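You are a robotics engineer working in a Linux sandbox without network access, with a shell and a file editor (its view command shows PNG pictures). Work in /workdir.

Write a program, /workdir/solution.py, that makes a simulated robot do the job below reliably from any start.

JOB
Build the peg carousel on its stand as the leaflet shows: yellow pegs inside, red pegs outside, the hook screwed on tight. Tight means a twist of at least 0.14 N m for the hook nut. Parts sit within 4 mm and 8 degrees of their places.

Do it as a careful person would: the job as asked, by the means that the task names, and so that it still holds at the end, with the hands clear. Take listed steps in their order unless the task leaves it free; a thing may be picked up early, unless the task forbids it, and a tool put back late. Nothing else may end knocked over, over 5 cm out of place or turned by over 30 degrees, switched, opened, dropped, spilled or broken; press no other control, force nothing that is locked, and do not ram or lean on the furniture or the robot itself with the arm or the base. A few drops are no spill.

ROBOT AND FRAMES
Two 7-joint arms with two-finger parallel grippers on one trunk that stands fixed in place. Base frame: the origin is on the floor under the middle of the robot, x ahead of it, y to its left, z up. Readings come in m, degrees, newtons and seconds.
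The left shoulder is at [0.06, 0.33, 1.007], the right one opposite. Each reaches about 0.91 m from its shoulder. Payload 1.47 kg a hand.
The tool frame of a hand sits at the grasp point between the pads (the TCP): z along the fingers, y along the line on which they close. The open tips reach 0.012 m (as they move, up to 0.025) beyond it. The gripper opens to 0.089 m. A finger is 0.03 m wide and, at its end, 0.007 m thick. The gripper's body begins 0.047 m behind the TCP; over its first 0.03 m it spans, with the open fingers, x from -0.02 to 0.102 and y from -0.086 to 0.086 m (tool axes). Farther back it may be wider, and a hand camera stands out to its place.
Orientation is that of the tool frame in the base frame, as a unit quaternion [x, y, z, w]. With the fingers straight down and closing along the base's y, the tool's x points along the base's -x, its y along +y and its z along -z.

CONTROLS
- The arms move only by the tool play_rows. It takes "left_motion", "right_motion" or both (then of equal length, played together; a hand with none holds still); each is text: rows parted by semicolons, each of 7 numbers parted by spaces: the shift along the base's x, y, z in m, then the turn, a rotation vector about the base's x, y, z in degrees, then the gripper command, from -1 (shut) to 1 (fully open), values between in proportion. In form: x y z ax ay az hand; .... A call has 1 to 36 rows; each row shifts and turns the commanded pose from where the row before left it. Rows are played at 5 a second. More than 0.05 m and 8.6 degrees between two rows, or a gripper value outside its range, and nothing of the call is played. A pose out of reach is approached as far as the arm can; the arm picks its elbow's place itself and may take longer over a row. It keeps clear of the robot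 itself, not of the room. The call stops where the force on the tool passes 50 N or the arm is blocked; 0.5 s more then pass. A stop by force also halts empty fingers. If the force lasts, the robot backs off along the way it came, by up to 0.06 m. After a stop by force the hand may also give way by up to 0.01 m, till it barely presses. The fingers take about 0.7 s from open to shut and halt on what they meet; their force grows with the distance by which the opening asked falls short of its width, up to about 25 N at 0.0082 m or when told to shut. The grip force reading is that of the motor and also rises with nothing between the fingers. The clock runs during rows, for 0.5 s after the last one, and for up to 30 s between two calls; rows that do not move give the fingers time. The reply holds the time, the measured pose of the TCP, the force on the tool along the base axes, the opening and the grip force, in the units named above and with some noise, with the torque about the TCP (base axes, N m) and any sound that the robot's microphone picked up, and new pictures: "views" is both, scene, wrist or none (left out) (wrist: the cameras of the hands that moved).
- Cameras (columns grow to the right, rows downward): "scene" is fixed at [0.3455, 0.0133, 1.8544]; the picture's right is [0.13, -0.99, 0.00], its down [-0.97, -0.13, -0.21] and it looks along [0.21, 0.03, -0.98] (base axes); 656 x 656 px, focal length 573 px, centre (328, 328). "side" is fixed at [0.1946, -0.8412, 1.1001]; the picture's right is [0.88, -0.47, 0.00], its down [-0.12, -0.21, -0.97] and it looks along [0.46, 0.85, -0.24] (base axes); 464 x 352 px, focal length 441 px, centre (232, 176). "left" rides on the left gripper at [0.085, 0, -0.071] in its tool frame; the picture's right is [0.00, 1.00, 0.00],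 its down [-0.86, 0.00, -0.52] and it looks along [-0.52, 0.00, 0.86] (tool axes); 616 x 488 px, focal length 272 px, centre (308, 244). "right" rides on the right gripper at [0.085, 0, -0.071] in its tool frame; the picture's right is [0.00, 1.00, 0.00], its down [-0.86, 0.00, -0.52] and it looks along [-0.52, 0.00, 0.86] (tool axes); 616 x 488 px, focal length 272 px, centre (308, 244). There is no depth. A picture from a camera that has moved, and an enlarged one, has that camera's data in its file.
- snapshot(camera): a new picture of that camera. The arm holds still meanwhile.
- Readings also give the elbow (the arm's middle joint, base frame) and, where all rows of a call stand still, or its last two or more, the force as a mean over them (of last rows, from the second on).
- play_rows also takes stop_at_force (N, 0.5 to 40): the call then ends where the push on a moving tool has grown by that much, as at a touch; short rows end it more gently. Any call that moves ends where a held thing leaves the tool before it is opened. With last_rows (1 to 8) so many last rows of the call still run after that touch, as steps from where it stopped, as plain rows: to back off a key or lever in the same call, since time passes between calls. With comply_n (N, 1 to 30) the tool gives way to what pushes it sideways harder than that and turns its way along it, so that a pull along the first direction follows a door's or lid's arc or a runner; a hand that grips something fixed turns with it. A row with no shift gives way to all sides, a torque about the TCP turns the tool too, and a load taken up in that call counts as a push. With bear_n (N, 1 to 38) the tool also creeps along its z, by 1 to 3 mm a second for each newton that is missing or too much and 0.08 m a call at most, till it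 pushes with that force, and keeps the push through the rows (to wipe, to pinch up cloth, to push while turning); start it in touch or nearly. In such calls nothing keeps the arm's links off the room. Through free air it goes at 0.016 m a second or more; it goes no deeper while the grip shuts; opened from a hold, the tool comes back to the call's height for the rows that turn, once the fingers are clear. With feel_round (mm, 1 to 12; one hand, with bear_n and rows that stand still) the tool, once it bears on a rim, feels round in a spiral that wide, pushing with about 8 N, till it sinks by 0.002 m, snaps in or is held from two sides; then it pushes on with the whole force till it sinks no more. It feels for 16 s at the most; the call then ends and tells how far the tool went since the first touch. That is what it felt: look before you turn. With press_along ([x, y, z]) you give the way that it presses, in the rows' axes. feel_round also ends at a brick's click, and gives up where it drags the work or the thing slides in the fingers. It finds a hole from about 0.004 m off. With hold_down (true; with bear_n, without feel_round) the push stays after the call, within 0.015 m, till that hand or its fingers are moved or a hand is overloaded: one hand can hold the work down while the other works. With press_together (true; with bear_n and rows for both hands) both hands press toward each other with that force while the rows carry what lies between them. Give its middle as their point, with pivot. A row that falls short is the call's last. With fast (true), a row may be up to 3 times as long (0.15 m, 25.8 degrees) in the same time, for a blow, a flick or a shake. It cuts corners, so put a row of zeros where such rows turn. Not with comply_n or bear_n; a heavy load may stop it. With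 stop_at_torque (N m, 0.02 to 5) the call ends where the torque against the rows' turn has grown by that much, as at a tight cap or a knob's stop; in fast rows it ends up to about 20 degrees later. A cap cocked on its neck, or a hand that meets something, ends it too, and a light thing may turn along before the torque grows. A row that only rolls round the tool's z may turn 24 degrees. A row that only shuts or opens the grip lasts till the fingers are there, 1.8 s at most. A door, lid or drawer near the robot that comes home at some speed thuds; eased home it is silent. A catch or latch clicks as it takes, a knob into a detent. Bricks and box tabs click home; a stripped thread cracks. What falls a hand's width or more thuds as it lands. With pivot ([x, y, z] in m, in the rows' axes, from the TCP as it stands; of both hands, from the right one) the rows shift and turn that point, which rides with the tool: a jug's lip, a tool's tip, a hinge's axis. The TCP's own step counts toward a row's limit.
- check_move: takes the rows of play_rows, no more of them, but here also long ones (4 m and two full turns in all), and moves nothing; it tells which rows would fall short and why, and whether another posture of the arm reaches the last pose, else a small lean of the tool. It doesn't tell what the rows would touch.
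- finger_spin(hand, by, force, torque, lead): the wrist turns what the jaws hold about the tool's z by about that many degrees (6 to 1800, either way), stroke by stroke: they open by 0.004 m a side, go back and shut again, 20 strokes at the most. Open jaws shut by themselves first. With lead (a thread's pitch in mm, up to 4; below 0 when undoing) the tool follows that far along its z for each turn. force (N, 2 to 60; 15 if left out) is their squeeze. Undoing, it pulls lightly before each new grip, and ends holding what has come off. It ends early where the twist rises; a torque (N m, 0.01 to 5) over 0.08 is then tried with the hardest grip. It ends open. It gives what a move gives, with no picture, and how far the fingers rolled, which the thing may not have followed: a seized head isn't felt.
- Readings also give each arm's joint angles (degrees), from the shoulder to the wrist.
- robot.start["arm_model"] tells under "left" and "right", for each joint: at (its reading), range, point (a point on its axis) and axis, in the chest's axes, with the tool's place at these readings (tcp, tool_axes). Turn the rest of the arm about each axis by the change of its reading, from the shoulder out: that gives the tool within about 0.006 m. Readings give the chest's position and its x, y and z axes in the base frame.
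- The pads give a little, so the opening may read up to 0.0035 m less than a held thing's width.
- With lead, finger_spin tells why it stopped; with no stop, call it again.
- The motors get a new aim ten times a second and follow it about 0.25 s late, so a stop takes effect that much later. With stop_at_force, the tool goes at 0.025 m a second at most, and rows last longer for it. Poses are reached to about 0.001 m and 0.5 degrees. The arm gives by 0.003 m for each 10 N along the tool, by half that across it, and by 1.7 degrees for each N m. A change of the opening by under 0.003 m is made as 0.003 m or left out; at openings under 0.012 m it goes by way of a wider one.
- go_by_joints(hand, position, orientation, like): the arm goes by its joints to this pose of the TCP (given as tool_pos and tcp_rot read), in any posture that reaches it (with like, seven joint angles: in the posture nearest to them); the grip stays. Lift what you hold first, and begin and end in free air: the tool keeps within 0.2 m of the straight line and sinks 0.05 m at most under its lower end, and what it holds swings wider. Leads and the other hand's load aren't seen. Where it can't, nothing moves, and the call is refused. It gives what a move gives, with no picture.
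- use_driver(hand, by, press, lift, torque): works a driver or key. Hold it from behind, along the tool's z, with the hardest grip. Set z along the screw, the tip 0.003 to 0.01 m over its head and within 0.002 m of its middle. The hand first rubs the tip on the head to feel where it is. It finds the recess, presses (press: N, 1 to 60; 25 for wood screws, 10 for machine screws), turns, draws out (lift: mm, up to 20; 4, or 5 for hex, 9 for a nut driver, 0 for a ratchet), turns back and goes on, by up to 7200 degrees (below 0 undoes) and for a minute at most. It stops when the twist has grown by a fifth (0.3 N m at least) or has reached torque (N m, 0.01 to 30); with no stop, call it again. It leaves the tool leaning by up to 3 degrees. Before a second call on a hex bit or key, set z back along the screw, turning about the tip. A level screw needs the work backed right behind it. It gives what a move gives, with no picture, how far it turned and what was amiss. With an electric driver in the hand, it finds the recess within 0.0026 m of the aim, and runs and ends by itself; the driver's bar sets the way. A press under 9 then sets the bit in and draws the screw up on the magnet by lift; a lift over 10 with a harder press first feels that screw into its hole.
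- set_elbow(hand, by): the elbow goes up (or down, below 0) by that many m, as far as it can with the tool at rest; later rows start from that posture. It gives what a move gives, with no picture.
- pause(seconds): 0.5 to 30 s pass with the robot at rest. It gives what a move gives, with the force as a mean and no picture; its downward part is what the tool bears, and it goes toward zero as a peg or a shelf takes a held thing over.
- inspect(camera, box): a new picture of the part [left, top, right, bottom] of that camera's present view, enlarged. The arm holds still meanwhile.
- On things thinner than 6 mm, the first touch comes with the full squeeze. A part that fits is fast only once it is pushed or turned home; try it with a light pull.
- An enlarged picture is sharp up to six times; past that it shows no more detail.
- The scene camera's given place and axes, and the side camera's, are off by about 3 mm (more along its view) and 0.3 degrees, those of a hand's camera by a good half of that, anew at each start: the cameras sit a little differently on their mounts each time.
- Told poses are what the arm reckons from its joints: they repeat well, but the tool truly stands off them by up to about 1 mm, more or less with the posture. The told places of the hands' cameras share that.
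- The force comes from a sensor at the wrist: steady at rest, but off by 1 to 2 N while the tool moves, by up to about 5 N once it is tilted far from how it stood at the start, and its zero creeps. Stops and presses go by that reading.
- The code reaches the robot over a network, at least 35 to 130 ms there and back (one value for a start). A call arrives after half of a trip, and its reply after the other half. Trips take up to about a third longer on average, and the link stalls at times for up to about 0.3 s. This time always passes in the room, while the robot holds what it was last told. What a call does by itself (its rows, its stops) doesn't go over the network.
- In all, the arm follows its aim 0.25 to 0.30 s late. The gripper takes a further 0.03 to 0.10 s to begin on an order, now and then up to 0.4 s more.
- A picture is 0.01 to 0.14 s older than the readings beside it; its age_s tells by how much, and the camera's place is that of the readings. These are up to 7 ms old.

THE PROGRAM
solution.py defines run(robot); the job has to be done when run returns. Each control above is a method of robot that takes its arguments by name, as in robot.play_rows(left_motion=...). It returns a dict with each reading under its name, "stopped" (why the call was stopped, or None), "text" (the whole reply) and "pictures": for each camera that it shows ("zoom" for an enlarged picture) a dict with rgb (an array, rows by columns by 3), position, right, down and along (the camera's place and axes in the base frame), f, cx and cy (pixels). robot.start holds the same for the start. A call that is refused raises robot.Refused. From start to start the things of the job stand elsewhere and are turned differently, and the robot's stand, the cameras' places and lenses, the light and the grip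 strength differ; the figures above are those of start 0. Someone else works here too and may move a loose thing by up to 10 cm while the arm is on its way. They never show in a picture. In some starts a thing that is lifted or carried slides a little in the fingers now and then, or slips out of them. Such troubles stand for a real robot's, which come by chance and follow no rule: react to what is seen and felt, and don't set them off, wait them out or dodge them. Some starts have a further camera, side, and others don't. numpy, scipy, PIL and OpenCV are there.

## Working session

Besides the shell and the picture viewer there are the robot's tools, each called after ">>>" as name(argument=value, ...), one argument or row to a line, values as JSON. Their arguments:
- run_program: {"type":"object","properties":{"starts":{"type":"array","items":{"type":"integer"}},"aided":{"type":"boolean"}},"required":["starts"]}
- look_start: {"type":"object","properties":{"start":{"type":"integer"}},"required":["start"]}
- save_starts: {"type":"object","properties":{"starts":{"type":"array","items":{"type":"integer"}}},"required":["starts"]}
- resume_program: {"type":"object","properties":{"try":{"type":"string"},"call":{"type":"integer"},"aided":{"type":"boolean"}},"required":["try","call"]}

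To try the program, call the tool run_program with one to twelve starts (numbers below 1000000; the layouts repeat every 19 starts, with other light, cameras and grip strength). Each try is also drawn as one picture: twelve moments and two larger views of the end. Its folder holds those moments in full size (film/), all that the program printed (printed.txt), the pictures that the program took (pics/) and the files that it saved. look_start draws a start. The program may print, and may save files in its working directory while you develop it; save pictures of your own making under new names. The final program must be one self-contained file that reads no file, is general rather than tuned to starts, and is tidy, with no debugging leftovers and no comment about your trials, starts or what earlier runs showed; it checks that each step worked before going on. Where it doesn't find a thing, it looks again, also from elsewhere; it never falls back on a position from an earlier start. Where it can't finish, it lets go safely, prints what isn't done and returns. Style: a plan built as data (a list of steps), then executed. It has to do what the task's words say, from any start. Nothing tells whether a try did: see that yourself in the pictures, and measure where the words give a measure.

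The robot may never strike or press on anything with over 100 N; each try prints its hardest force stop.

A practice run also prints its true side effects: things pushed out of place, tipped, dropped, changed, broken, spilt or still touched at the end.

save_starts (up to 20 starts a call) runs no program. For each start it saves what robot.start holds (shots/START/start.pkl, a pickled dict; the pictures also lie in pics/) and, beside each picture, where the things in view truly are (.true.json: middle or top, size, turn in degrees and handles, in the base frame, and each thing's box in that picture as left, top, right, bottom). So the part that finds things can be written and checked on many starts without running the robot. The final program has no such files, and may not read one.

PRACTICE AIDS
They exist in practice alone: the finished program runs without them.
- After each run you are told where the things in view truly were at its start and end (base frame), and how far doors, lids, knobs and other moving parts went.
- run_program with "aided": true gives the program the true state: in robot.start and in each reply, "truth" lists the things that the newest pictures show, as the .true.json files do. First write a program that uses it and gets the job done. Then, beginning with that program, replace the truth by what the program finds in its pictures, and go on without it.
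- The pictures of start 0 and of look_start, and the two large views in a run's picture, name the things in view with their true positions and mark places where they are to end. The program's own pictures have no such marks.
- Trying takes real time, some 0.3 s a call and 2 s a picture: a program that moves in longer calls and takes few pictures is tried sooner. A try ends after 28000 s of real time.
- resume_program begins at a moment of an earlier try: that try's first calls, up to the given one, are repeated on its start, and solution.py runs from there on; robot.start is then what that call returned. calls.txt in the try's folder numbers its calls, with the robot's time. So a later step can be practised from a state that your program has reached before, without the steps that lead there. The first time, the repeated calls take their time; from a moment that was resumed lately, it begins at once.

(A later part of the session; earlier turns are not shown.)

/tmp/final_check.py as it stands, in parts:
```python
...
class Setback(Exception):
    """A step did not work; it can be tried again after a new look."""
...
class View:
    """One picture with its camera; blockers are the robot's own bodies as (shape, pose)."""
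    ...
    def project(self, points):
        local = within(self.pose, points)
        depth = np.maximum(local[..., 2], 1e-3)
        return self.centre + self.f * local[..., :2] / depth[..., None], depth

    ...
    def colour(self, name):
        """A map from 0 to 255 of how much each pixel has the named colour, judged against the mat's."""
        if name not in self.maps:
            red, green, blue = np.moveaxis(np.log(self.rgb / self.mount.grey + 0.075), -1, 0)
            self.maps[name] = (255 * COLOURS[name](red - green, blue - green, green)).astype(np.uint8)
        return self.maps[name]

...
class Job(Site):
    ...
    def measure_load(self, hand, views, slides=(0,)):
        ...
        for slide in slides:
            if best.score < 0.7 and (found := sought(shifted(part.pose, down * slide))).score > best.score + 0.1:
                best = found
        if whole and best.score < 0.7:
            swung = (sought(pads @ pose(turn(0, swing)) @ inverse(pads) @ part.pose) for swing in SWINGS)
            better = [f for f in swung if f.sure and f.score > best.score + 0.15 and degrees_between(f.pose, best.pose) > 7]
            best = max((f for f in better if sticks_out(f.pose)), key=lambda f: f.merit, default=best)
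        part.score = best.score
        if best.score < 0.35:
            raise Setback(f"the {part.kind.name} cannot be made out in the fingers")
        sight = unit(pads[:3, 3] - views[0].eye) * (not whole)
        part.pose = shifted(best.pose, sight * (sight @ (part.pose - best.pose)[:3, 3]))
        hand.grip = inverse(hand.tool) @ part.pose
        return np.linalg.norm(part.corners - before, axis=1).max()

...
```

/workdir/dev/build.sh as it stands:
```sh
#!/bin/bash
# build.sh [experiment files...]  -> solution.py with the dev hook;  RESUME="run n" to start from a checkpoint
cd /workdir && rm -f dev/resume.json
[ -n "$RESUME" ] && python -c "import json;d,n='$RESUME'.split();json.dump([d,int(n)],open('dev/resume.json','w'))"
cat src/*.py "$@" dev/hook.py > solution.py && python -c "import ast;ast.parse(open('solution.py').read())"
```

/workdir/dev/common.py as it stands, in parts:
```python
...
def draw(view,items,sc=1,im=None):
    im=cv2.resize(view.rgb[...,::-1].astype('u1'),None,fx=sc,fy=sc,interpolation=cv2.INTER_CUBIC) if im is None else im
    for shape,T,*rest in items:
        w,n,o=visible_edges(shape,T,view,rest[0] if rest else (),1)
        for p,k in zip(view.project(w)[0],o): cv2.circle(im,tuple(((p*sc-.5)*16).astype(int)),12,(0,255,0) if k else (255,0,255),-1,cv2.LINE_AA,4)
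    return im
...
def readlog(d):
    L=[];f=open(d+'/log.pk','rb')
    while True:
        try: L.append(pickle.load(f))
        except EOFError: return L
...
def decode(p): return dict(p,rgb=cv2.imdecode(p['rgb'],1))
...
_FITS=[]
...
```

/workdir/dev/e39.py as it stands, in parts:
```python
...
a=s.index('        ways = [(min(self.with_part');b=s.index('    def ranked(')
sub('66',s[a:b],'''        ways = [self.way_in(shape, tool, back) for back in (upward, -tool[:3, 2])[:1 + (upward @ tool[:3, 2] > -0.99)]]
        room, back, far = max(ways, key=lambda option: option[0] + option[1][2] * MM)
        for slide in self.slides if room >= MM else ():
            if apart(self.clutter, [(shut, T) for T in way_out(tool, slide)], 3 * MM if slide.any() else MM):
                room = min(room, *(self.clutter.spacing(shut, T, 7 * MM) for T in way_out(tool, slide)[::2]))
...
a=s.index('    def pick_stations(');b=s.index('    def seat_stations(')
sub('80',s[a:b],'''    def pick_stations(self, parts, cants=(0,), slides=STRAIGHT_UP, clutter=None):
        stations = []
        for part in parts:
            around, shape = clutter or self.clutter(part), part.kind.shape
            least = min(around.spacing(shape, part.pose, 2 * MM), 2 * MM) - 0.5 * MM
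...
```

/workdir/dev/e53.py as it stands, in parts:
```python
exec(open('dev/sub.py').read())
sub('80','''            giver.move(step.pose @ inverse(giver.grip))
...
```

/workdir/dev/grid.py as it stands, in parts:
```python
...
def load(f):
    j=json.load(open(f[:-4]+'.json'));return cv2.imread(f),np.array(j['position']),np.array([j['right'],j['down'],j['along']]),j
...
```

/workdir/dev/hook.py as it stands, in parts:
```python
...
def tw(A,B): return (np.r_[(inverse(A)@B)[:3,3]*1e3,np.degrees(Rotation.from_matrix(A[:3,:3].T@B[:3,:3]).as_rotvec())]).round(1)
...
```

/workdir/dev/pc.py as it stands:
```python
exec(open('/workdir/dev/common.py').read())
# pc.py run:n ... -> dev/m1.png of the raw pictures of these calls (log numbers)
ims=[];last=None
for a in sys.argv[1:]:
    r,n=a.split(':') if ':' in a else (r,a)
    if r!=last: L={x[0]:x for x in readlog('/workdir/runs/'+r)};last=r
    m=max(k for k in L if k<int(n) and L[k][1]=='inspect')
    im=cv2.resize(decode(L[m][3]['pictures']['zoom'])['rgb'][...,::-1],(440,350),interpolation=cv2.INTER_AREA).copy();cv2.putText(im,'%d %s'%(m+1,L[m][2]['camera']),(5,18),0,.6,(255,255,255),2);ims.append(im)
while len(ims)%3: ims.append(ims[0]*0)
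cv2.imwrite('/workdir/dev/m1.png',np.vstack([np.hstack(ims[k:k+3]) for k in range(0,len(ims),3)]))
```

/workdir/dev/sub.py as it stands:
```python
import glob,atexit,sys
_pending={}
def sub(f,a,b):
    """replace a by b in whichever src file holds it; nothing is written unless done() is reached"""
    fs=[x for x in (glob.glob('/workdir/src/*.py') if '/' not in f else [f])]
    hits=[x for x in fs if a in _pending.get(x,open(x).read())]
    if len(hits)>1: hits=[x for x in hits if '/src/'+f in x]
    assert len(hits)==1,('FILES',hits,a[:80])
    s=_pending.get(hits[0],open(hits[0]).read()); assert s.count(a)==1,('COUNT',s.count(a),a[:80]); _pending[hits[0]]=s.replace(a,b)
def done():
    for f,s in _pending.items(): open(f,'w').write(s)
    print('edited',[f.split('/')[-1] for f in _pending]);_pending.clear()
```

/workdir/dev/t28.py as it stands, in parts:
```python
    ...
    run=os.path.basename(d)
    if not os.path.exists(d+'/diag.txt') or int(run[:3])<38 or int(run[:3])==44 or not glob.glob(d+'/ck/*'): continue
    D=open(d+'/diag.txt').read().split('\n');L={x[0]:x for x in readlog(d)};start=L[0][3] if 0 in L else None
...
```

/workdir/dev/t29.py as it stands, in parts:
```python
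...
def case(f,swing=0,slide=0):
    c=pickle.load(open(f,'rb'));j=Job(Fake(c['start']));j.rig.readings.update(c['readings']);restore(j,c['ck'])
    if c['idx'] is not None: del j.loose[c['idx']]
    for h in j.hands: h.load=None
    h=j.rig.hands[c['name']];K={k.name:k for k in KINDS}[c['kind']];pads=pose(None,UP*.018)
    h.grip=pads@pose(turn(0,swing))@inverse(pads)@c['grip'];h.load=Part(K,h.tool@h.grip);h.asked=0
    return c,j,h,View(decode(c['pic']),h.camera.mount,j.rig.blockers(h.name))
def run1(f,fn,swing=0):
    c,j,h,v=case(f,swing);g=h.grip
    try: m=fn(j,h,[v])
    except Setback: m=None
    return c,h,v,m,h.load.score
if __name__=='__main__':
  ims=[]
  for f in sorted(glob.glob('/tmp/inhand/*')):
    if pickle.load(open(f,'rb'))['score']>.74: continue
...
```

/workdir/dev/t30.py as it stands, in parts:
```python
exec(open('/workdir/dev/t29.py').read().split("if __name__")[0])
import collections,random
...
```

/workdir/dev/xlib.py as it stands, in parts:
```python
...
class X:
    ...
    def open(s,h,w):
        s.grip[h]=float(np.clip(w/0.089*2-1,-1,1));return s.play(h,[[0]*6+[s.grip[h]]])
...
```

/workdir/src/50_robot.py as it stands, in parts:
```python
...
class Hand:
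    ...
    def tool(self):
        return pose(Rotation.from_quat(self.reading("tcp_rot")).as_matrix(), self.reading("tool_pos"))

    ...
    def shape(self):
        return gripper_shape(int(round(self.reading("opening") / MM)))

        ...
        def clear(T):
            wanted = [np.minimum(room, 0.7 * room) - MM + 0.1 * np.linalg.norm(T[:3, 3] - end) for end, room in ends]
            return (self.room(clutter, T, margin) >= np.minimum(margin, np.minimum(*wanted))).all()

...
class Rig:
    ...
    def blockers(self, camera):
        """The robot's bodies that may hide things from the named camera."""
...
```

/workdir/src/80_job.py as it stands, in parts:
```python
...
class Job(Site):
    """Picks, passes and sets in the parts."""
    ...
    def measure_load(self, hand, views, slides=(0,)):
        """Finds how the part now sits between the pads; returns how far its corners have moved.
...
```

>>> run_program(
  starts=[133,134,135,136,137,138,139,140],
  aided=false,
)

```text
start 133: the program ran to its end; ended at 1326 s after 669 calls; force stops 0; side effects: none; picture: runs/046_start133/film.png
truly, at the start (base frame, m): carousel arm middle [0.788, 0.211, 0.756], turned 65.0 degrees; hanging peg middle [0.485, -0.372, 0.77], turned -31.0 degrees; hanging peg middle [0.663, -0.309, 0.779], turned 42.0 degrees; carousel arm middle [0.531, 0.239, 0.754], turned 161.0 degrees; hanging peg middle [0.718, -0.161, 0.779], turned -52.0 degrees; hanging peg middle [0.737, -0.261, 0.779], turned 159.0 degrees; carousel arm middle [0.712, 0.311, 0.771], turned 6.0 degrees; hanging peg middle [0.62, -0.43, 0.779], turned -54.0 degrees; hanging peg middle [0.523, -0.034, 0.779], turned 48.0 degrees; carousel arm middle [0.675, 0.258, 0.768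], turned 0.0 degrees; hanging peg middle [0.58, -0.419, 0.779], turned -84.0 degrees; hanging peg middle [0.542, -0.294, 0.779], turned 74.0 degrees; carousel arm middle [0.613, 0.421, 0.756], turned 172.0 degrees; hanging peg middle [0.732, -0.113, 0.779], turned 92.0 degrees; hanging peg middle [0.744, -0.329, 0.779], turned -150.0 degrees; carousel arm middle [0.626, 0.107, 0.756], turned 12.0 degrees
truly, at the end (base frame, m): carousel arm middle [0.741, -0.052, 0.815], turned -35.0 degrees; hanging peg middle [0.673, -0.086, 0.811], turned -93.0 degrees; hanging peg middle [0.577, 0.057, 0.811], turned 145.0 degrees; carousel arm middle [0.746, 0.023, 0.815], turned 27.0 degrees; hanging peg middle [0.611, -0.043, 0.811], turned 26.0 degrees; hanging peg middle [0.669, -0.132, 0.811], turned 85.0 degrees; carousel arm middle [0.617, 0.031, 0.815], turned 147.0 degrees; hanging peg middle [0.616, 0.032, 0.811], turned 147.0 degrees; hanging peg middle [0.789, 0.044, 0.811], turned 32.0 degrees; carousel arm middle [0.613, -0.042, 0.815], turned -154.0 degrees; hanging peg middle [0.683, 0.066, 0.811], turned 86.0 degrees; hanging peg middle [0.685, 0.112, 0.811], turned 92.0 degrees; carousel arm middle [0.683, 0.064, 0.815], turned 88.0 degrees; hanging peg middle [0.742, -0.053, 0.811], turned -37.0 degrees; hanging peg middle [0.57, -0.063, 0.811], turned -152.0 degrees; carousel arm middle [0.673, -0.084, 0.815], turned -95.0 degrees
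Setback: the arm seems to have another side up.
The carousel is built.
real 2446 s, cpu 136 s, calls 670

start 134: the program ran to its end; ended at 1333 s after 700 calls; force stops 0; side effects: none; picture: runs/046_start134/film.png
truly, at the start (base frame, m): carousel arm middle [0.675, 0.44, 0.768], turned 0.0 degrees; hanging peg middle [0.583, -0.371, 0.779], turned -134.0 degrees; hanging peg middle [0.782, -0.229, 0.779], turned 164.0 degrees; carousel arm middle [0.671, 0.376, 0.771], turned -179.0 degrees; hanging peg middle [0.61, -0.052, 0.779], turned 27.0 degrees; hanging peg middle [0.552, -0.273, 0.779], turned -123.0 degrees; carousel arm middle [0.781, 0.34, 0.756], turned 91.0 degrees; hanging peg middle [0.752, -0.36, 0.779], turned -136.0 degrees; hanging peg middle [0.706, -0.101, 0.779], turned -55.0 degrees; carousel arm middle [0.557, 0.321, 0.756], turned -68.0 degrees; hanging peg middle [0.681, -0.367, 0.779], turned -100.0 degrees; hanging peg middle [0.759, -0.317, 0.779], turned -49.0 degrees; carousel arm middle [0.694, 0.3, 0.771], turned -163.0 degrees; hanging peg middle [0.779, 0.032, 0.779], turned 127.0 degrees; hanging peg middle [0.722, -0.296, 0.779], turned 179.0 degrees; carousel arm middle [0.627, 0.145, 0.756], turned -90.0 degrees
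truly, at the end (base frame, m): carousel arm middle [0.614, 0.006, 0.814], turned -153.0 degrees; hanging peg middle [0.676, -0.036, 0.811], turned 86.0 degrees; hanging peg middle [0.781, -0.028, 0.81], turned 146.0 degrees; carousel arm middle [0.683, 0.115, 0.814], turned 88.0 degrees; hanging peg middle [0.743, -0.002, 0.811], turned -36.0 degrees; hanging peg middle [0.789, 0.096, 0.811], turned -152.0 degrees; carousel arm middle [0.742, -0.001, 0.814], turned -34.0 degrees; hanging peg middle [0.748, 0.075, 0.811], turned -158.0 degrees; hanging peg middle [0.673, -0.082, 0.811], turned 87.0 degrees; carousel arm middle [0.746, 0.074, 0.814], turned 27.0 degrees; hanging peg middle [0.612, 0.005, 0.811], turned -151.0 degrees; hanging peg middle [0.577, 0.106, 0.811], turned -37.0 degrees; carousel arm middle [0.676, -0.034, 0.814], turned -93.0 degrees; hanging peg middle [0.683, 0.116, 0.811], turned -93.0 degrees; hanging peg middle [0.571, -0.016, 0.811], turned -153.0 degrees; carousel arm middle [0.617, 0.08, 0.814], turned 147.0 degrees
The carousel is built.
real 2516 s, cpu 149 s, calls 701

start 135: the program ran to its end; ended at 1638 s after 832 calls; force stops 0; side effects: none; picture: runs/046_start135/film.png
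truly, at the start (base frame, m): carousel arm middle [0.739, 0.283, 0.769], turned -154.0 degrees; hanging peg middle [0.745, -0.347, 0.779], turned 26.0 degrees; hanging peg middle [0.506, -0.444, 0.779], turned -111.0 degrees; carousel arm middle [0.563, 0.112, 0.756], turned -101.0 degrees; hanging peg middle [0.52, -0.192, 0.779], turned -72.0 degrees; hanging peg middle [0.631, -0.493, 0.779], turned 27.0 degrees; carousel arm middle [0.675, 0.202, 0.768], turned 0.0 degrees; hanging peg middle [0.659, -0.373, 0.779], turned 104.0 degrees; hanging peg middle [0.552, -0.155, 0.779], turned -132.0 degrees; carousel arm middle [0.675, 0.158, 0.768], turned 0.0 degrees; hanging peg middle [0.587, -0.506, 0.779], turned -92.0 degrees; hanging peg middle [0.507, -0.318, 0.779], turned -57.0 degrees; carousel arm middle [0.587, 0.311, 0.751], turned -103.0 degrees; hanging peg middle [0.548, -0.049, 0.779], turned 67.0 degrees; hanging peg middle [0.519, -0.349, 0.757], turned 176.0 degrees; carousel arm middle [0.659, 0.012, 0.758], turned 145.0 degrees
truly, at the end (base frame, m): carousel arm middle [0.619, -0.067, 0.815], turned 145.0 degrees; hanging peg middle [0.612, -0.144, 0.811], turned 26.0 degrees; hanging peg middle [0.79, -0.056, 0.811], turned -154.0 degrees; carousel arm middle [0.747, -0.077, 0.815], turned 26.0 degrees; hanging peg middle [0.675, -0.186, 0.811], turned 89.0 degrees; hanging peg middle [0.58, -0.04, 0.811], turned 148.0 degrees; carousel arm middle [0.742, -0.151, 0.815], turned -34.0 degrees; hanging peg middle [0.749, -0.076, 0.811], turned -148.0 degrees; hanging peg middle [0.571, -0.164, 0.811], turned -152.0 degrees; carousel arm middle [0.675, -0.184, 0.815], turned -94.0 degrees; hanging peg middle [0.686, -0.034, 0.811],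 turned -89.0 degrees; hanging peg middle [0.782, -0.178, 0.811], turned 151.0 degrees; carousel arm middle [0.614, -0.143, 0.815], turned -154.0 degrees; hanging peg middle [0.618, -0.066, 0.811], turned 142.0 degrees; hanging peg middle [0.671, -0.232, 0.811], turned 83.0 degrees; carousel arm middle [0.686, -0.035, 0.815], turned 85.0 degrees
Setback: the arm slipped out of the fingers.
Setback: the fingers have no room at the red peg.
The carousel is built.
real 2859 s, cpu 186 s, calls 833

start 136: the program ran to its end; ended at 1222 s after 664 calls; force stops 0; side effects: none; picture: runs/046_start136/film.png
truly, at the start (base frame, m): carousel arm middle [0.679, 0.394, 0.756], turned 99.0 degrees; hanging peg middle [0.468, -0.37, 0.779], turned -113.0 degrees; hanging peg middle [0.563, -0.256, 0.779], turned -177.0 degrees; carousel arm middle [0.571, 0.445, 0.751], turned -85.0 degrees; hanging peg middle [0.458, 0.016, 0.779], turned 37.0 degrees; hanging peg middle [0.636, -0.304, 0.779], turned -155.0 degrees; carousel arm middle [0.465, 0.455, 0.756], turned -176.0 degrees; hanging peg middle [0.509, -0.394, 0.779], turned 155.0 degrees; hanging peg middle [0.63, -0.038, 0.779], turned 180.0 degrees; carousel arm middle [0.634, 0.287, 0.756], turned -92.0 degrees; hanging peg middle [0.409, -0.364, 0.779], turned -5.0 degrees; hanging peg middle [0.548, -0.365, 0.779], turned 19.0 degrees; carousel arm middle [0.449, 0.299, 0.756], turned 52.0 degrees; hanging peg middle [0.54, -0.048, 0.779], turned 96.0 degrees; hanging peg middle [0.627, -0.24, 0.779], turned -118.0 degrees; carousel arm middle [0.584, 0.14, 0.756], turned 3.0 degrees
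truly, at the end (base frame, m): carousel arm middle [0.517, 0.08, 0.815], turned 148.0 degrees; hanging peg middle [0.648, 0.075, 0.811], turned 28.0 degrees; hanging peg middle [0.681, -0.028, 0.811], turned 145.0 degrees; carousel arm middle [0.646, 0.074, 0.815], turned 27.0 degrees; hanging peg middle [0.576, -0.036, 0.811], turned -95.0 degrees; hanging peg middle [0.585, 0.163, 0.811], turned -93.0 degrees; carousel arm middle [0.583, 0.115, 0.815], turned 87.0 degrees; hanging peg middle [0.512, 0.005, 0.811], turned -153.0 degrees; hanging peg middle [0.573, -0.082, 0.811], turned 86.0 degrees; carousel arm middle [0.576, -0.034, 0.815], turned -93.0 degrees; hanging peg middle [0.643, -0.002, 0.811], turned 146.0 degrees; hanging peg middle [0.476, 0.106, 0.811], turned 148.0 degrees; carousel arm middle [0.642, -0.001, 0.815], turned -34.0 degrees; hanging peg middle [0.516, 0.081, 0.811], turned 146.0 degrees; hanging peg middle [0.689, 0.096, 0.811], turned -153.0 degrees; carousel arm middle [0.514, 0.006, 0.815], turned -152.0 degrees
Setback: the hook is not where it was.
The carousel is built.
real 2385 s, cpu 151 s, calls 665

start 137: the program ran to its end; ended at 1538 s after 792 calls; force stops 0; side effects: none; picture: runs/046_start137/film.png
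truly, at the start (base frame, m): carousel arm middle [0.547, 0.351, 0.756], turned -85.0 degrees; hanging peg middle [0.742, -0.281, 0.779], turned -111.0 degrees; hanging peg middle [0.606, -0.211, 0.779], turned -74.0 degrees; carousel arm middle [0.717, 0.463, 0.752], turned 87.0 degrees; hanging peg middle [0.51, 0.091, 0.779], turned 146.0 degrees; hanging peg middle [0.52, -0.342, 0.779], turned 171.0 degrees; carousel arm middle [0.777, 0.293, 0.756], turned 95.0 degrees; hanging peg middle [0.592, -0.386, 0.779], turned 179.0 degrees; hanging peg middle [0.782, -0.059, 0.779], turned 3.0 degrees; carousel arm middle [0.675, 0.308, 0.768], turned 0.0 degrees; hanging peg middle [0.594, -0.332, 0.779], turned -170.0 degrees; hanging peg middle [0.505, -0.194, 0.779], turned -105.0 degrees; carousel arm middle [0.675, 0.264, 0.768], turned 0.0 degrees; hanging peg middle [0.712, 0.112, 0.779], turned 169.0 degrees; hanging peg middle [0.736, -0.218, 0.779], turned -106.0 degrees; carousel arm middle [0.619, 0.164, 0.756], turned -7.0 degrees
truly, at the end (base frame, m): carousel arm middle [0.673, -0.034, 0.815], turned -95.0 degrees; hanging peg middle [0.749, 0.072, 0.811], turned -156.0 degrees; hanging peg middle [0.791, 0.092, 0.811], turned 28.0 degrees; carousel arm middle [0.742, -0.001, 0.815], turned -33.0 degrees; hanging peg middle [0.686, 0.116, 0.811], turned -94.0 degrees; hanging peg middle [0.57, -0.013, 0.811], turned -158.0 degrees; carousel arm middle [0.618, 0.082, 0.815], turned 146.0 degrees; hanging peg middle [0.617, 0.083, 0.811], turned -30.0 degrees; hanging peg middle [0.69, 0.162, 0.811], turned -93.0 degrees; carousel arm middle [0.686, 0.114, 0.815], turned 85.0 degrees; hanging peg middle [0.673, -0.036, 0.811], turned 85.0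 degrees; hanging peg middle [0.782, -0.027, 0.811], turned -35.0 degrees; carousel arm middle [0.613, 0.008, 0.815], turned -155.0 degrees; hanging peg middle [0.744, -0.002, 0.811], turned 147.0 degrees; hanging peg middle [0.579, 0.109, 0.811], turned 144.0 degrees; carousel arm middle [0.747, 0.071, 0.815], turned 25.0 degrees
The carousel is built.
real 2672 s, cpu 169 s, calls 793

start 138: the program ran to its end; ended at 1473 s after 777 calls; force stops 0; side effects: none; picture: runs/046_start138/film.png
truly, at the start (base frame, m): carousel arm middle [0.728, 0.439, 0.767], turned 176.0 degrees; hanging peg middle [0.785, -0.253, 0.779], turned 15.0 degrees; hanging peg middle [0.638, -0.356, 0.779], turned -40.0 degrees; carousel arm middle [0.591, 0.454, 0.751], turned -131.0 degrees; hanging peg middle [0.76, -0.146, 0.779], turned -58.0 degrees; hanging peg middle [0.771, -0.216, 0.779], turned -156.0 degrees; carousel arm middle [0.675, 0.352, 0.768], turned 0.0 degrees; hanging peg middle [0.751, -0.305, 0.779], turned 117.0 degrees; hanging peg middle [0.536, 0.032, 0.779], turned 69.0 degrees; carousel arm middle [0.536, 0.312, 0.756], turned 128.0 degrees; hanging peg middle [0.528, -0.361, 0.779], turned 110.0 degrees; hanging peg middle [0.653, -0.256, 0.78], turned 1.0 degrees; carousel arm middle [0.675, 0.264, 0.768], turned 0.0 degrees; hanging peg middle [0.722, -0.076, 0.779], turned -153.0 degrees; hanging peg middle [0.525, -0.293, 0.779], turned 112.0 degrees; carousel arm middle [0.688, 0.172, 0.756], turned 106.0 degrees
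truly, at the end (base frame, m): carousel arm middle [0.684, 0.115, 0.815], turned 87.0 degrees; hanging peg middle [0.675, -0.036, 0.811], turned 83.0 degrees; hanging peg middle [0.572, -0.016, 0.811], turned 27.0 degrees; carousel arm middle [0.675, -0.034, 0.815], turned -94.0 degrees; hanging peg middle [0.749, 0.074, 0.811], turned 27.0 degrees; hanging peg middle [0.79, 0.094, 0.811], turned -153.0 degrees; carousel arm middle [0.742, -0.001, 0.815], turned -33.0 degrees; hanging peg middle [0.744, -0.002, 0.811], turned 144.0 degrees; hanging peg middle [0.672, -0.082, 0.811], turned -93.0 degrees; carousel arm middle [0.618, 0.081, 0.815], turned 147.0 degrees; hanging peg middle [0.684, 0.117, 0.811], turned -96.0 degrees; hanging peg middle [0.577, 0.107, 0.811], turned 146.0 degrees; carousel arm middle [0.614, 0.006, 0.815], turned -153.0 degrees; hanging peg middle [0.616, 0.082, 0.811], turned 145.0 degrees; hanging peg middle [0.782, -0.027, 0.811], turned 146.0 degrees; carousel arm middle [0.747, 0.073, 0.815], turned 26.0 degrees
Setback: the yellow peg cannot be looked at from aside.
Setback: the red peg is not where it was.
The carousel is built.
real 2675 s, cpu 158 s, calls 778

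start 139: the program ran to its end; ended at 1401 s after 731 calls; force stops 0; side effects: none; picture: runs/046_start139/film.png
truly, at the start (base frame, m): carousel arm middle [0.625, 0.34, 0.768], turned 0.0 degrees; hanging peg middle [0.647, -0.46, 0.779], turned -24.0 degrees; hanging peg middle [0.733, -0.345, 0.779], turned 9.0 degrees; carousel arm middle [0.735, 0.209, 0.756], turned 101.0 degrees; hanging peg middle [0.495, -0.102, 0.779], turned -11.0 degrees; hanging peg middle [0.737, -0.302, 0.779], turned -159.0 degrees; carousel arm middle [0.538, 0.229, 0.77], turned -27.0 degrees; hanging peg middle [0.459, -0.345, 0.779], turned 99.0 degrees; hanging peg middle [0.737, -0.213, 0.779], turned 27.0 degrees; carousel arm middle [0.552, 0.285, 0.769], turned 1.0 degrees; hanging peg middle [0.469, -0.297, 0.779], turned 81.0 degrees; hanging peg middle [0.508, -0.47, 0.779], turned -118.0 degrees; carousel arm middle [0.625, 0.164, 0.768], turned 0.0 degrees; hanging peg middle [0.541, -0.213, 0.779], turned -20.0 degrees; hanging peg middle [0.735, -0.41, 0.779], turned -57.0 degrees; carousel arm middle [0.609, 0.075, 0.758], turned 53.0 degrees
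truly, at the end (base frame, m): carousel arm middle [0.693, -0.1, 0.815], turned -33.0 degrees; hanging peg middle [0.627, -0.136, 0.811], turned -94.0 degrees; hanging peg middle [0.527, 0.006, 0.811], turned 147.0 degrees; carousel arm middle [0.627, -0.134, 0.815], turned -93.0 degrees; hanging peg middle [0.634, 0.016, 0.811], turned -95.0 degrees; hanging peg middle [0.733, -0.126, 0.811], turned 145.0 degrees; carousel arm middle [0.565, -0.094, 0.815], turned -152.0 degrees; hanging peg middle [0.566, -0.018, 0.811], turned -33.0 degrees; hanging peg middle [0.624, -0.182, 0.811], turned -93.0 degrees; carousel arm middle [0.697, -0.026, 0.815], turned 27.0 degrees; hanging peg middle [0.698, -0.026, 0.811], turned -149.0 degrees; hanging peg middle [0.522, -0.117, 0.811], turned 28.0 degrees; carousel arm middle [0.567, -0.02, 0.815], turned 147.0 degrees; hanging peg middle [0.694, -0.101, 0.811], turned 146.0 degrees; hanging peg middle [0.74, -0.005, 0.811], turned 26.0 degrees; carousel arm middle [0.634, 0.015, 0.815], turned 88.0 degrees
The carousel is built.
real 2561 s, cpu 152 s, calls 732

start 140: the program ran to its end; ended at 1562 s after 800 calls; force stops 0; side effects: none; picture: runs/046_start140/film.png
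truly, at the start (base frame, m): carousel arm middle [0.625, 0.49, 0.768], turned 0.0 degrees; hanging peg middle [0.653, -0.311, 0.779], turned -26.0 degrees; hanging peg middle [0.451, -0.284, 0.779], turned 139.0 degrees; carousel arm middle [0.5, 0.456, 0.756], turned -95.0 degrees; hanging peg middle [0.654, -0.05, 0.779], turned 14.0 degrees; hanging peg middle [0.674, -0.188, 0.756], turned 4.0 degrees; carousel arm middle [0.741, 0.334, 0.756], turned -65.0 degrees; hanging peg middle [0.747, -0.23, 0.756], turned -81.0 degrees; hanging peg middle [0.674, 0.008, 0.779], turned -9.0 degrees; carousel arm middle [0.619, 0.411, 0.758], turned 91.0 degrees; hanging peg middle [0.728, -0.167, 0.779], turned -157.0 degrees; hanging peg middle [0.546, -0.167, 0.769], turned 119.0 degrees; carousel arm middle [0.625, 0.314, 0.768], turned 0.0 degrees; hanging peg middle [0.713, 0.066, 0.779], turned 104.0 degrees; hanging peg middle [0.68, -0.23, 0.757], turned -132.0 degrees; carousel arm middle [0.537, 0.207, 0.756], turned 109.0 degrees
truly, at the end (base frame, m): carousel arm middle [0.564, 0.055, 0.814], turned -152.0 degrees; hanging peg middle [0.562, 0.054, 0.811], turned 29.0 degrees; hanging peg middle [0.738, 0.146, 0.811], turned -149.0 degrees; carousel arm middle [0.566, 0.129, 0.814], turned 149.0 degrees; hanging peg middle [0.628, 0.014, 0.811], turned -92.0 degrees; hanging peg middle [0.733, 0.024, 0.811], turned 149.0 degrees; carousel arm middle [0.696, 0.124, 0.814], turned 27.0 degrees; hanging peg middle [0.564, 0.13, 0.811], turned -27.0 degrees; hanging peg middle [0.522, 0.033, 0.811], turned -151.0 degrees; carousel arm middle [0.692, 0.05, 0.814], turned -33.0 degrees; hanging peg middle [0.694, 0.049, 0.811], turned -33.0 degrees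; hanging peg middle [0.634, 0.213, 0.811], turned -95.0 degrees; carousel arm middle [0.633, 0.165, 0.814], turned 88.0 degrees; hanging peg middle [0.697, 0.125, 0.811], turned -156.0 degrees; hanging peg middle [0.525, 0.153, 0.81], turned 146.0 degrees; carousel arm middle [0.628, 0.016, 0.814], turned -91.0 degrees
Setback: the fingers have no room at the red peg.
The carousel is built.
real 2758 s, cpu 195 s, calls 801
```

```bash
cd /workdir && ls runs/046_start135 runs/046_start135/film | head -50; python - <<'EOF'
import cv2
im=cv2.imread('/workdir/runs/046_start135/film.png');print(im.shape)
cv2.imwrite('/workdir/dev/m1.png',cv2.resize(im[600:1000,100:540],None,fx=3,fy=3,interpolation=cv2.INTER_CUBIC))
EOF
ls start0 start0/pics; cat start0/pics/000_scene.true.json 2>/dev/null | head -c 1500
```

```text
runs/046_start135:
calls.txt
ck
diag.txt
film
film.png
fits
log.pk
pics
printed.txt
solution.py

runs/046_start135/film:
00_0s.png
01_48s.png
02_114s.png
03_170s.png
04_261s.png
05_388s.png
06_539s.png
07_747s.png
08_1030s.png
09_1205s.png
10_1416s.png
11_1638s.png
(1000, 1280, 3)
start0:
pics

start0/pics:
000_left.json
000_left.png
000_right.json
000_right.png
000_scene.json
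000_scene.png
000_side.json
000_side.png
```

View /workdir/dev/m1.png

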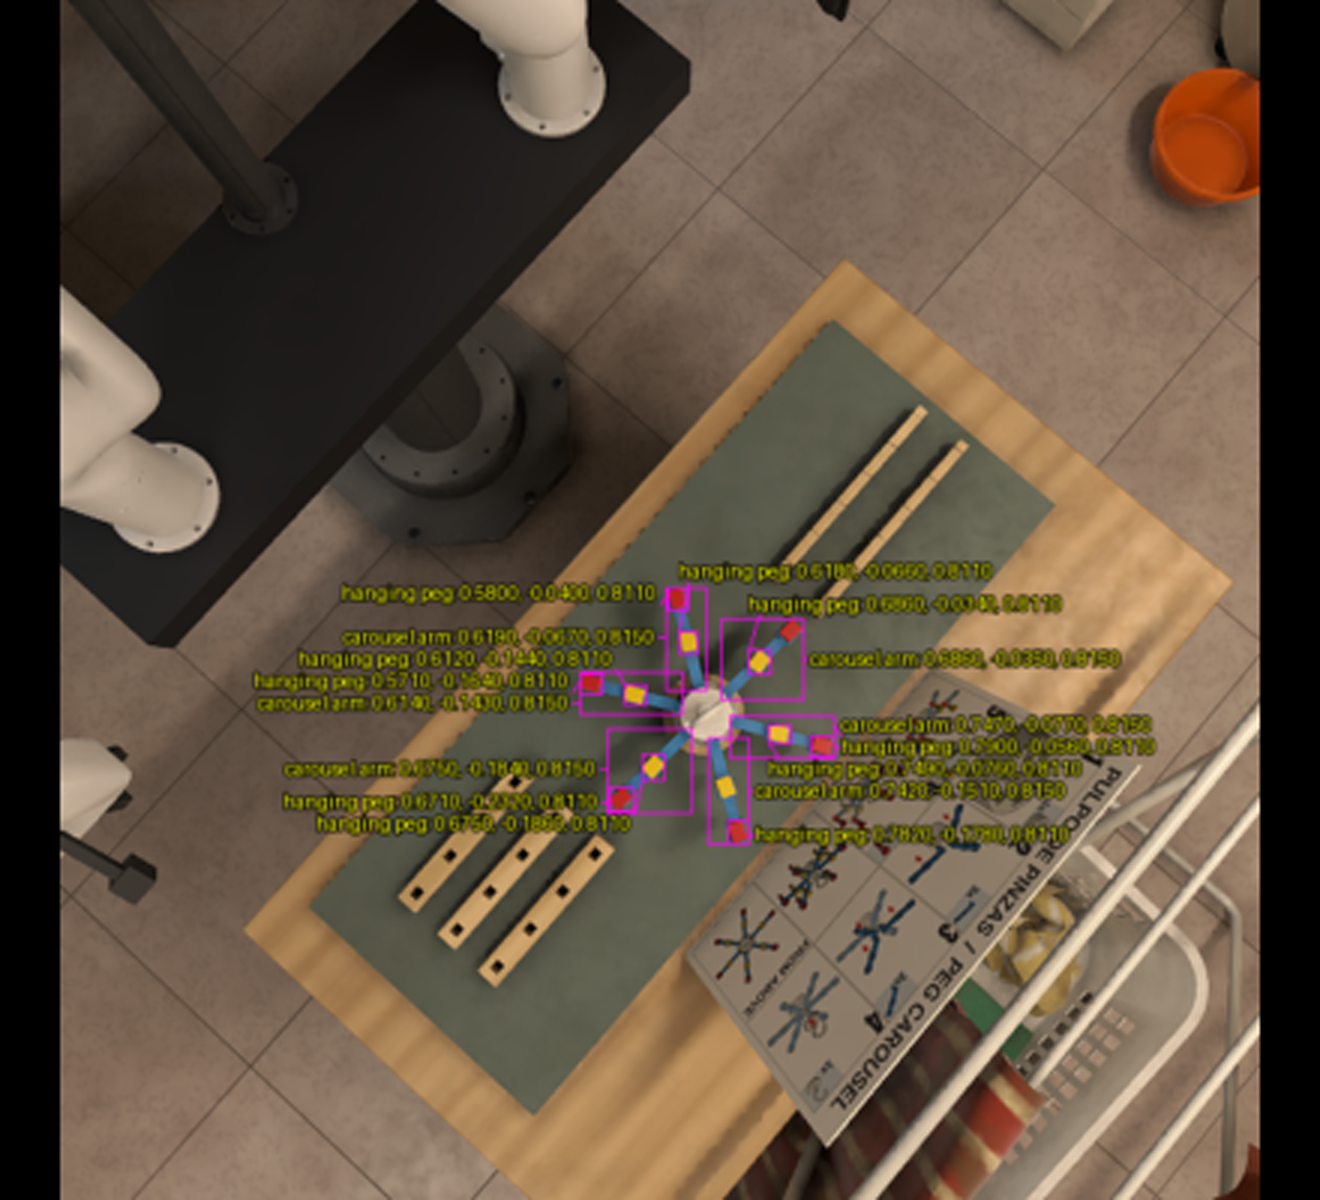

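```bash
cd /workdir && grep -n "SETBACK" -B4 -A3 runs/046_start138/diag.txt | cut -c1-200 | head -40; sed -i 's/int(run\[:3\])<38/int(run[:3])<int(sys.argv[1])/' dev/t28.py && python dev/t28.py 46 && cat > dev/t32.py <<'EOF'
exec(open('/workdir/dev/t29.py').read().split("if __name__")[0])
R=[]
for f in sorted(glob.glob('/tmp/inhand/*')):
    c=pickle.load(open(f,'rb'))
    if c['kind']=='yellow peg' and c['score']<.56: R.append((c['score'],f))
ims=[]
for sc,f in sorted(R)[:12]:
    c,h,v,m,s=run1(f,Job.measure_load)
    im=draw(v,[h.load.body]);cv2.putText(im,'%s %.2f'%(os.path.basename(f)[:-3],s),(5,25),0,.8,(255,255,255),2)
    p,d=v.project(h.load.middle);x=int(np.clip(p[0]-110,0,im.shape[1]-220));y=int(np.clip(p[1]-130,0,im.shape[0]-280))
    raw=v.rgb[...,::-1];mp=cv2.cvtColor(v.colour('yellow'),8)
    t=np.hstack([a[y:y+280,x:x+220] for a in (im,mp)]).copy();cv2.putText(t,'%s %.2f'%(os.path.basename(f)[4:-3],s),(5,18),0,.6,(0,255,255),2);ims.append(t)
while len(ims)%4: ims.append(ims[0]*0)
cv2.imwrite('/workdir/dev/m1.png',np.vstack([np.hstack(ims[k:k+4]) for k in range(0,len(ims),4)]));print(len(R))
EOF
python dev/t32.py
```

```text
203-[380 694] plan ('yellow peg', array([ 0.751, -0.305,  0.799]), array([118.,   0.,   0.]), 'r [0, 0, 6] ax1 f1 p30 op14 lean30 c0.6', '->', -32, 'r [0, 0, 6] ax1 f1 p30 op13 lean30 c1.5', []) 1.8s
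204-[383 703]    refit yellow peg 0.91 50 [ 0.5  0.1  0.5 -0.   0.2 -0.3]
205-[386 708]    seized 16.1 [-0.5  0.9  0. ] 27.8
206-[389 714]    far False 22
207:[389 714] SETBACK in measure_load : the yellow peg cannot be made out in the fingers
208:[389 714] SETBACK in line_up : the yellow peg cannot be looked at from aside
209-[389 714] put away
210-[391 721]    far False 21
211-[391 721]    in hand 0.65 [-0.  -0.1 -0.   0.  -0.  -0. ]
--
413-[709 1348]    check red peg [0.92, 0.92, 0.91, 0.28] 60 beside 0.1 proud 0.2 askew 1.4
414-[709 1348] CK 708 set in
415-[709 1348] plan ('red peg', array([0.532, 0.034, 0.814]), array([-113.,   -6., -151.]), 'l [0, 0, -42] ax0 f1 p135 op13 lean17 c0.9', '->', -93, 'r [0, 0, 6] ax1 f1 p15 op14 lean15 c0.3', [np.floa
416-[713 1358]    refit red peg 0.22 128 [-1.8 -1.8  1.2  0.1 -0.9 -1.3]
417:[713 1358] SETBACK in recognise : the red peg is not where it was
418-[714 1362] level
419-[716 1367]    star [0.74, 0.73, 0.73, 0.73, 0.73, 0.73, 0.72, 0.74, 0.73] 548 [ 0.   1.1  1.8  0.4 -0.1 -0.6]
420-[716 1367] CK 715 level
046_start133 21; 046_start134 23; 046_start135 25; 046_start136 21; 046_start137 25; 046_start138 24; 046_start139 25; 046_start140 30; 11
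```

View /workdir/dev/m1.png

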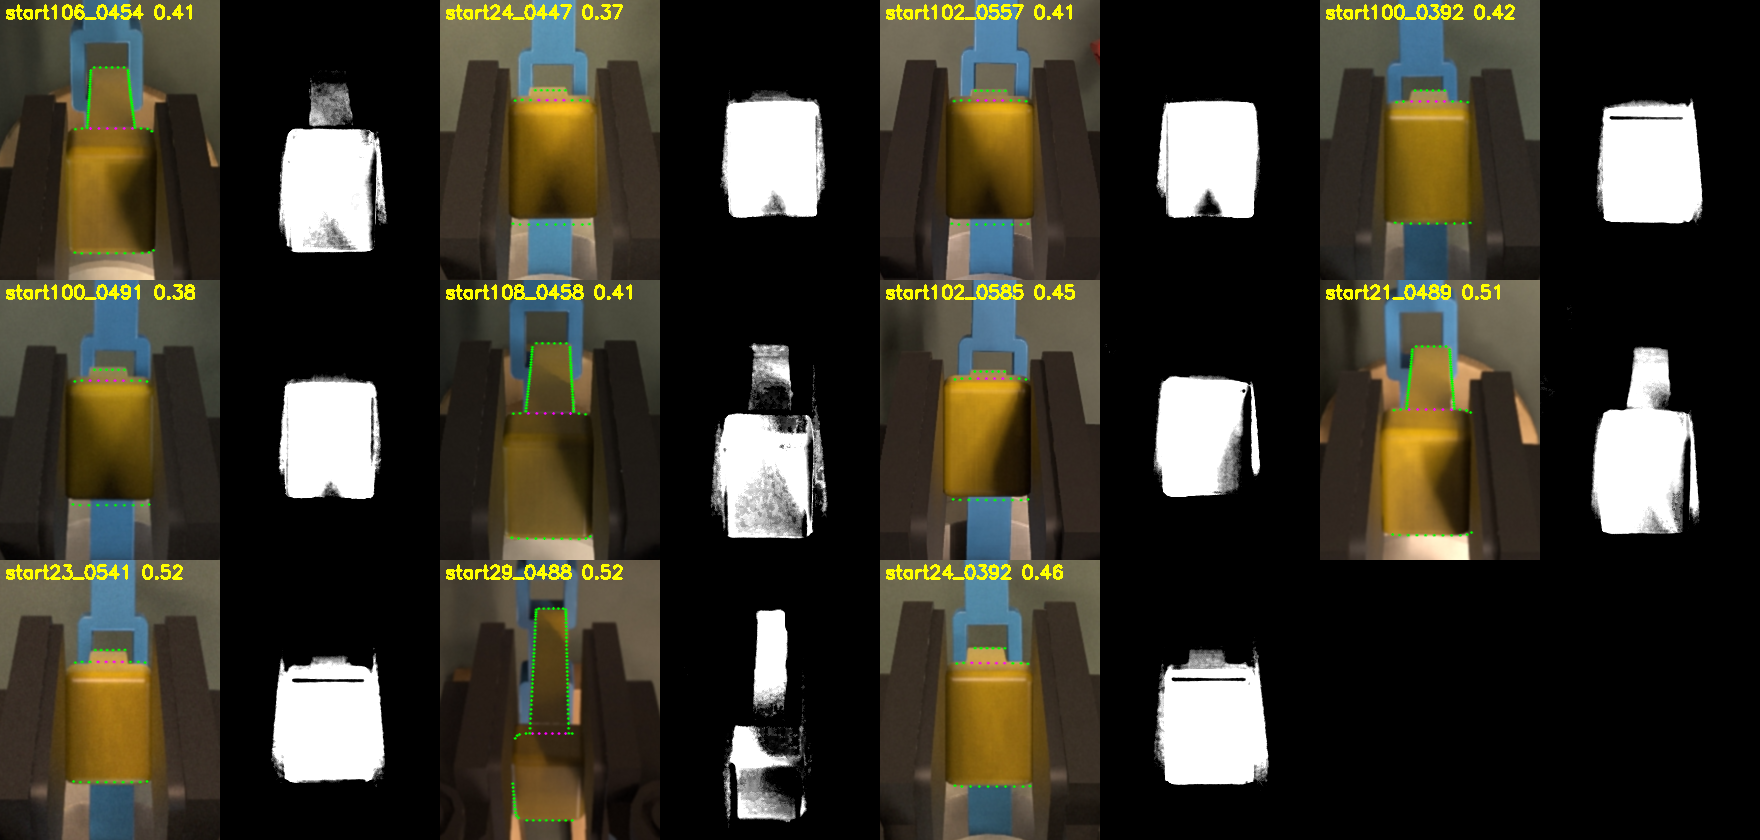

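```bash
cd /workdir && python dev/pc.py 046_start138:389 391 045_start124:446 448 2>&1 | tail -3; grep -h "cannot be made\|from aside" runs/04*/diag.txt | cut -c1-120; sed -n 211,235p runs/046_start138/diag.txt | cut -c1-220; grep -n "^PEG\|PEG =" -A8 src/12_bodies.py | head -30
```

```text
[454 822] SETBACK in measure_load : the yellow peg cannot be made out in the fingers
[454 822] SETBACK in line_up : the yellow peg cannot be looked at from aside
[116 213] SETBACK in measure_load : the hook cannot be made out in the fingers
[503 920] SETBACK in measure_load : the yellow peg cannot be made out in the fingers
[446 794] SETBACK in measure_load : the yellow peg cannot be made out in the fingers
[415 805] SETBACK in measure_load : the yellow peg cannot be made out in the fingers
[389 714] SETBACK in measure_load : the yellow peg cannot be made out in the fingers
[389 714] SETBACK in line_up : the yellow peg cannot be looked at from aside
[391 721]    in hand 0.65 [-0.  -0.1 -0.   0.  -0.  -0. ]
[393 726]    stop: stopped in row 15 (right hand): the force on the tool changed by as much as was asked; the commanded pose now lies on the row's line, as far along as 
[394 727]    lowered, left -1.3 [-0.3  0.3  0.1] [-0.09 -0.12 -0.06]
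[397 730]    refit yellow peg 0.91 50 [ 0.4 -1.3  0.6  0.3  0.1  0.1]
[399 739] level
[401 744]    star [0.79, 0.79, 0.79, 0.79, 0.79, 0.78, 0.8, 0.79, 0.79] 741 [ 0.8 -0.   0.2 -0.5 -0.3 -1. ]
[401 744] CK 400 level
[401 744] bench [0.6801 0.0404 0.818 ] [30.1  0.   0. ] [-0.0199  0.0001 -0.069 ]
[401 744] CK 400 bench
[401 744] tighten
[401 744] CK 400 tighten
[401 744] level
[403 747]    star [0.81, 0.81, 0.8, 0.81, 0.8, 0.78, 0.8, 0.79, 0.79] 742 [ 0.9 -0.1  0.1 -0.5 -0.3 -0. ]
[403 747] CK 402 level
[413 753] survey arm[] yellow peg[91, 95, 97, 97, 98] red peg[89, 92, 94, 94, 95, 96] hook[]
[413 753] CK 412 survey
[413 753] plan ('yellow peg', array([0.558, 0.2  , 0.799]), array([-76.,  -0.,   0.]), 'l [0, 0, 6] ax1 f1 p15 op14 lean15 c0.4', '->', -33, 'l [0, 0, 6] ax1 f1 p15 op14 lean15 c0.5', []) 1.7s
[415 762]    refit yellow peg 0.93 64 [-0.6  1.4  0.2 -0.2  0.1  0.1]
[418 766]    seized 16.1 [ 0.1 -0.5 -0.2] 28.4
[421 775]    far True 74
[421 775]    in hand 0.73 [-1.2 -0.7  1.   1.3  0.2  0.1]
[421 775]    host [0.92] 202 [ 0.4  0.7  0.1  0.5  0.1 -0.8]
[422 776]    lined up 0.92 [-0.5  0.2  0.1 -0.5 -0.1 -0.8] left [ 0.7 -0.6 56.7  0.2 -0.2 -0.2]
[425 780]    lowered, left 41.1 [ 0.2 -0.3  0.2] [0.12 0.04 0.01]
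[426 780]    unlike [ 4.2 12.3 18.5 21.2 22.9] 2619
```

View /workdir/dev/m1.png

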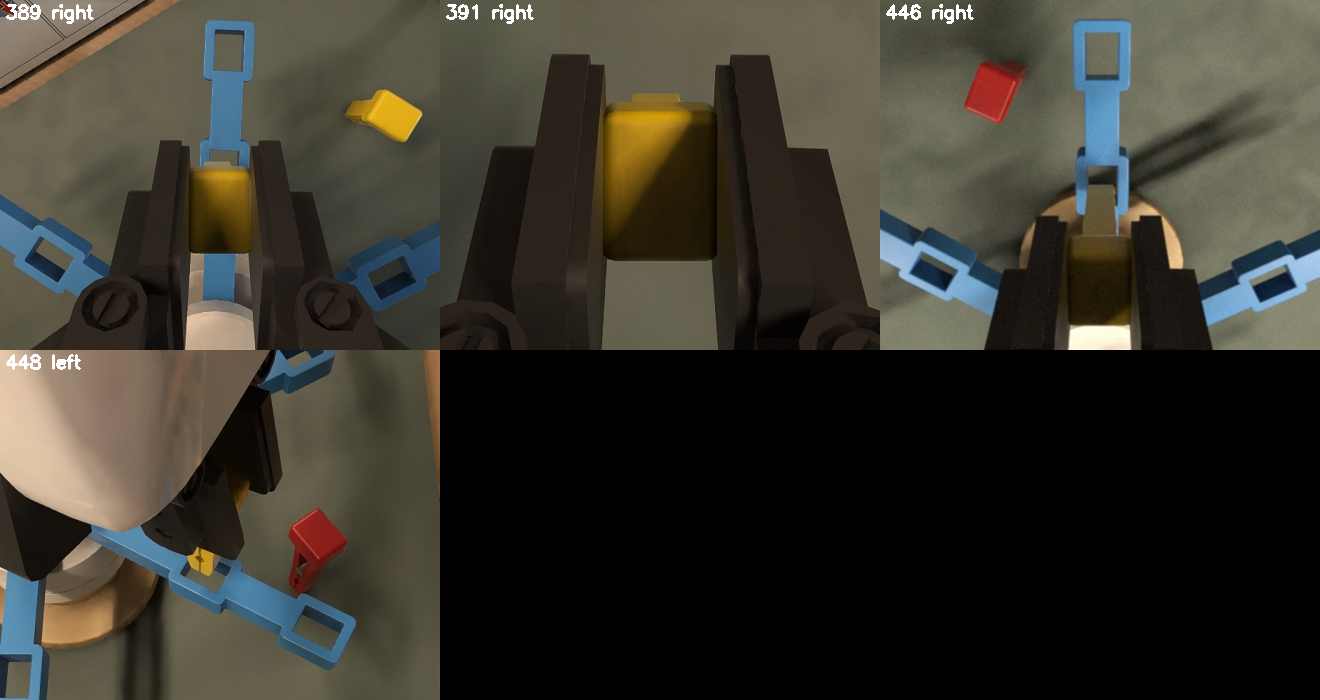

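```bash
cd /workdir && cat > /tmp/t.py <<'EOF'
exec(open('/workdir/dev/t29.py').read().split("if __name__")[0])
for run,n0,n in (('046_start138',390,388),('040_start100',None,453),('045_start124',443,445),('041_start116',None,502)):
    fs=sorted(glob.glob('/tmp/inhand/%s_*'%run));f=min(fs,key=lambda f:abs(int(f[-7:-3])-(n0 or n+2)))
    L={x[0]:x for x in readlog('/workdir/runs/'+run)}
    c,j,h,v=case(f)
    if c['kind']!='yellow peg' or L[n][1]!='inspect': print(run,f,'skip');continue
    for m in range(1,n+1): j.rig.readings.update(L[m][3])
    h.load.pose=h.tool@h.grip;v=View(decode(L[n][3]['pictures']['zoom']),h.camera.mount,j.rig.blockers(h.name));_FITS.clear()
    try: j.measure_load(h,[v])
    except Setback as e: print(e)
    b=_FITS[-1][1];print(run,f,'%.2f'%b.score,b.expected,b.sightings[0].matched,b.sightings[0].stray,tw(h.tool@c['grip'],b.pose))
EOF
python /tmp/t.py; grep -l "yellow peg cannot be made" runs/04*/diag.txt
```

```text
the yellow peg cannot be made out in the fingers
046_start138 /tmp/inhand/046_start138_0390.pk 0.33 22 9 3 [ 2.9  0.  -6.8  0.  -0.  -0. ]
040_start100 /tmp/inhand/040_start100_0422.pk 0.50 21 13 1 [  5.6  -0.   -6.2  -0.  -19.7   0. ]
the yellow peg cannot be made out in the fingers
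045_start124 /tmp/inhand/045_start124_0443.pk 0.13 84 12 70 [  4.7   0.2   2.1  -0.1 -19.2   0. ]
041_start116 /tmp/inhand/041_start116_0511.pk skip
runs/040_start100/diag.txt
runs/041_start115/diag.txt
runs/045_start124/diag.txt
runs/045_start127/diag.txt
runs/046_start138/diag.txt
```

```bash
cd /workdir && cat > dev/e54.py <<'EOF'
exec(open('dev/sub.py').read())
sub('80','''        if best.score < 0.35:
            raise Setback(f"the {part.kind.name} cannot be made out''','''        if best.score < (0.35 if whole else 0.25):
            raise Setback(f"the {part.kind.name} cannot be made out''')
done()
EOF
python dev/e54.py && python dev/final.py /tmp/final_check.py && dev/build.sh && echo built; rm -rf runs/03[0-7]_*/pics runs/0[0-2]*/pics; df -h /workdir | tail -1
```

```text
edited ['80_job.py']
2589 lines; longest 140
built
/dev/vda        252G   13G   69G  16% /
```

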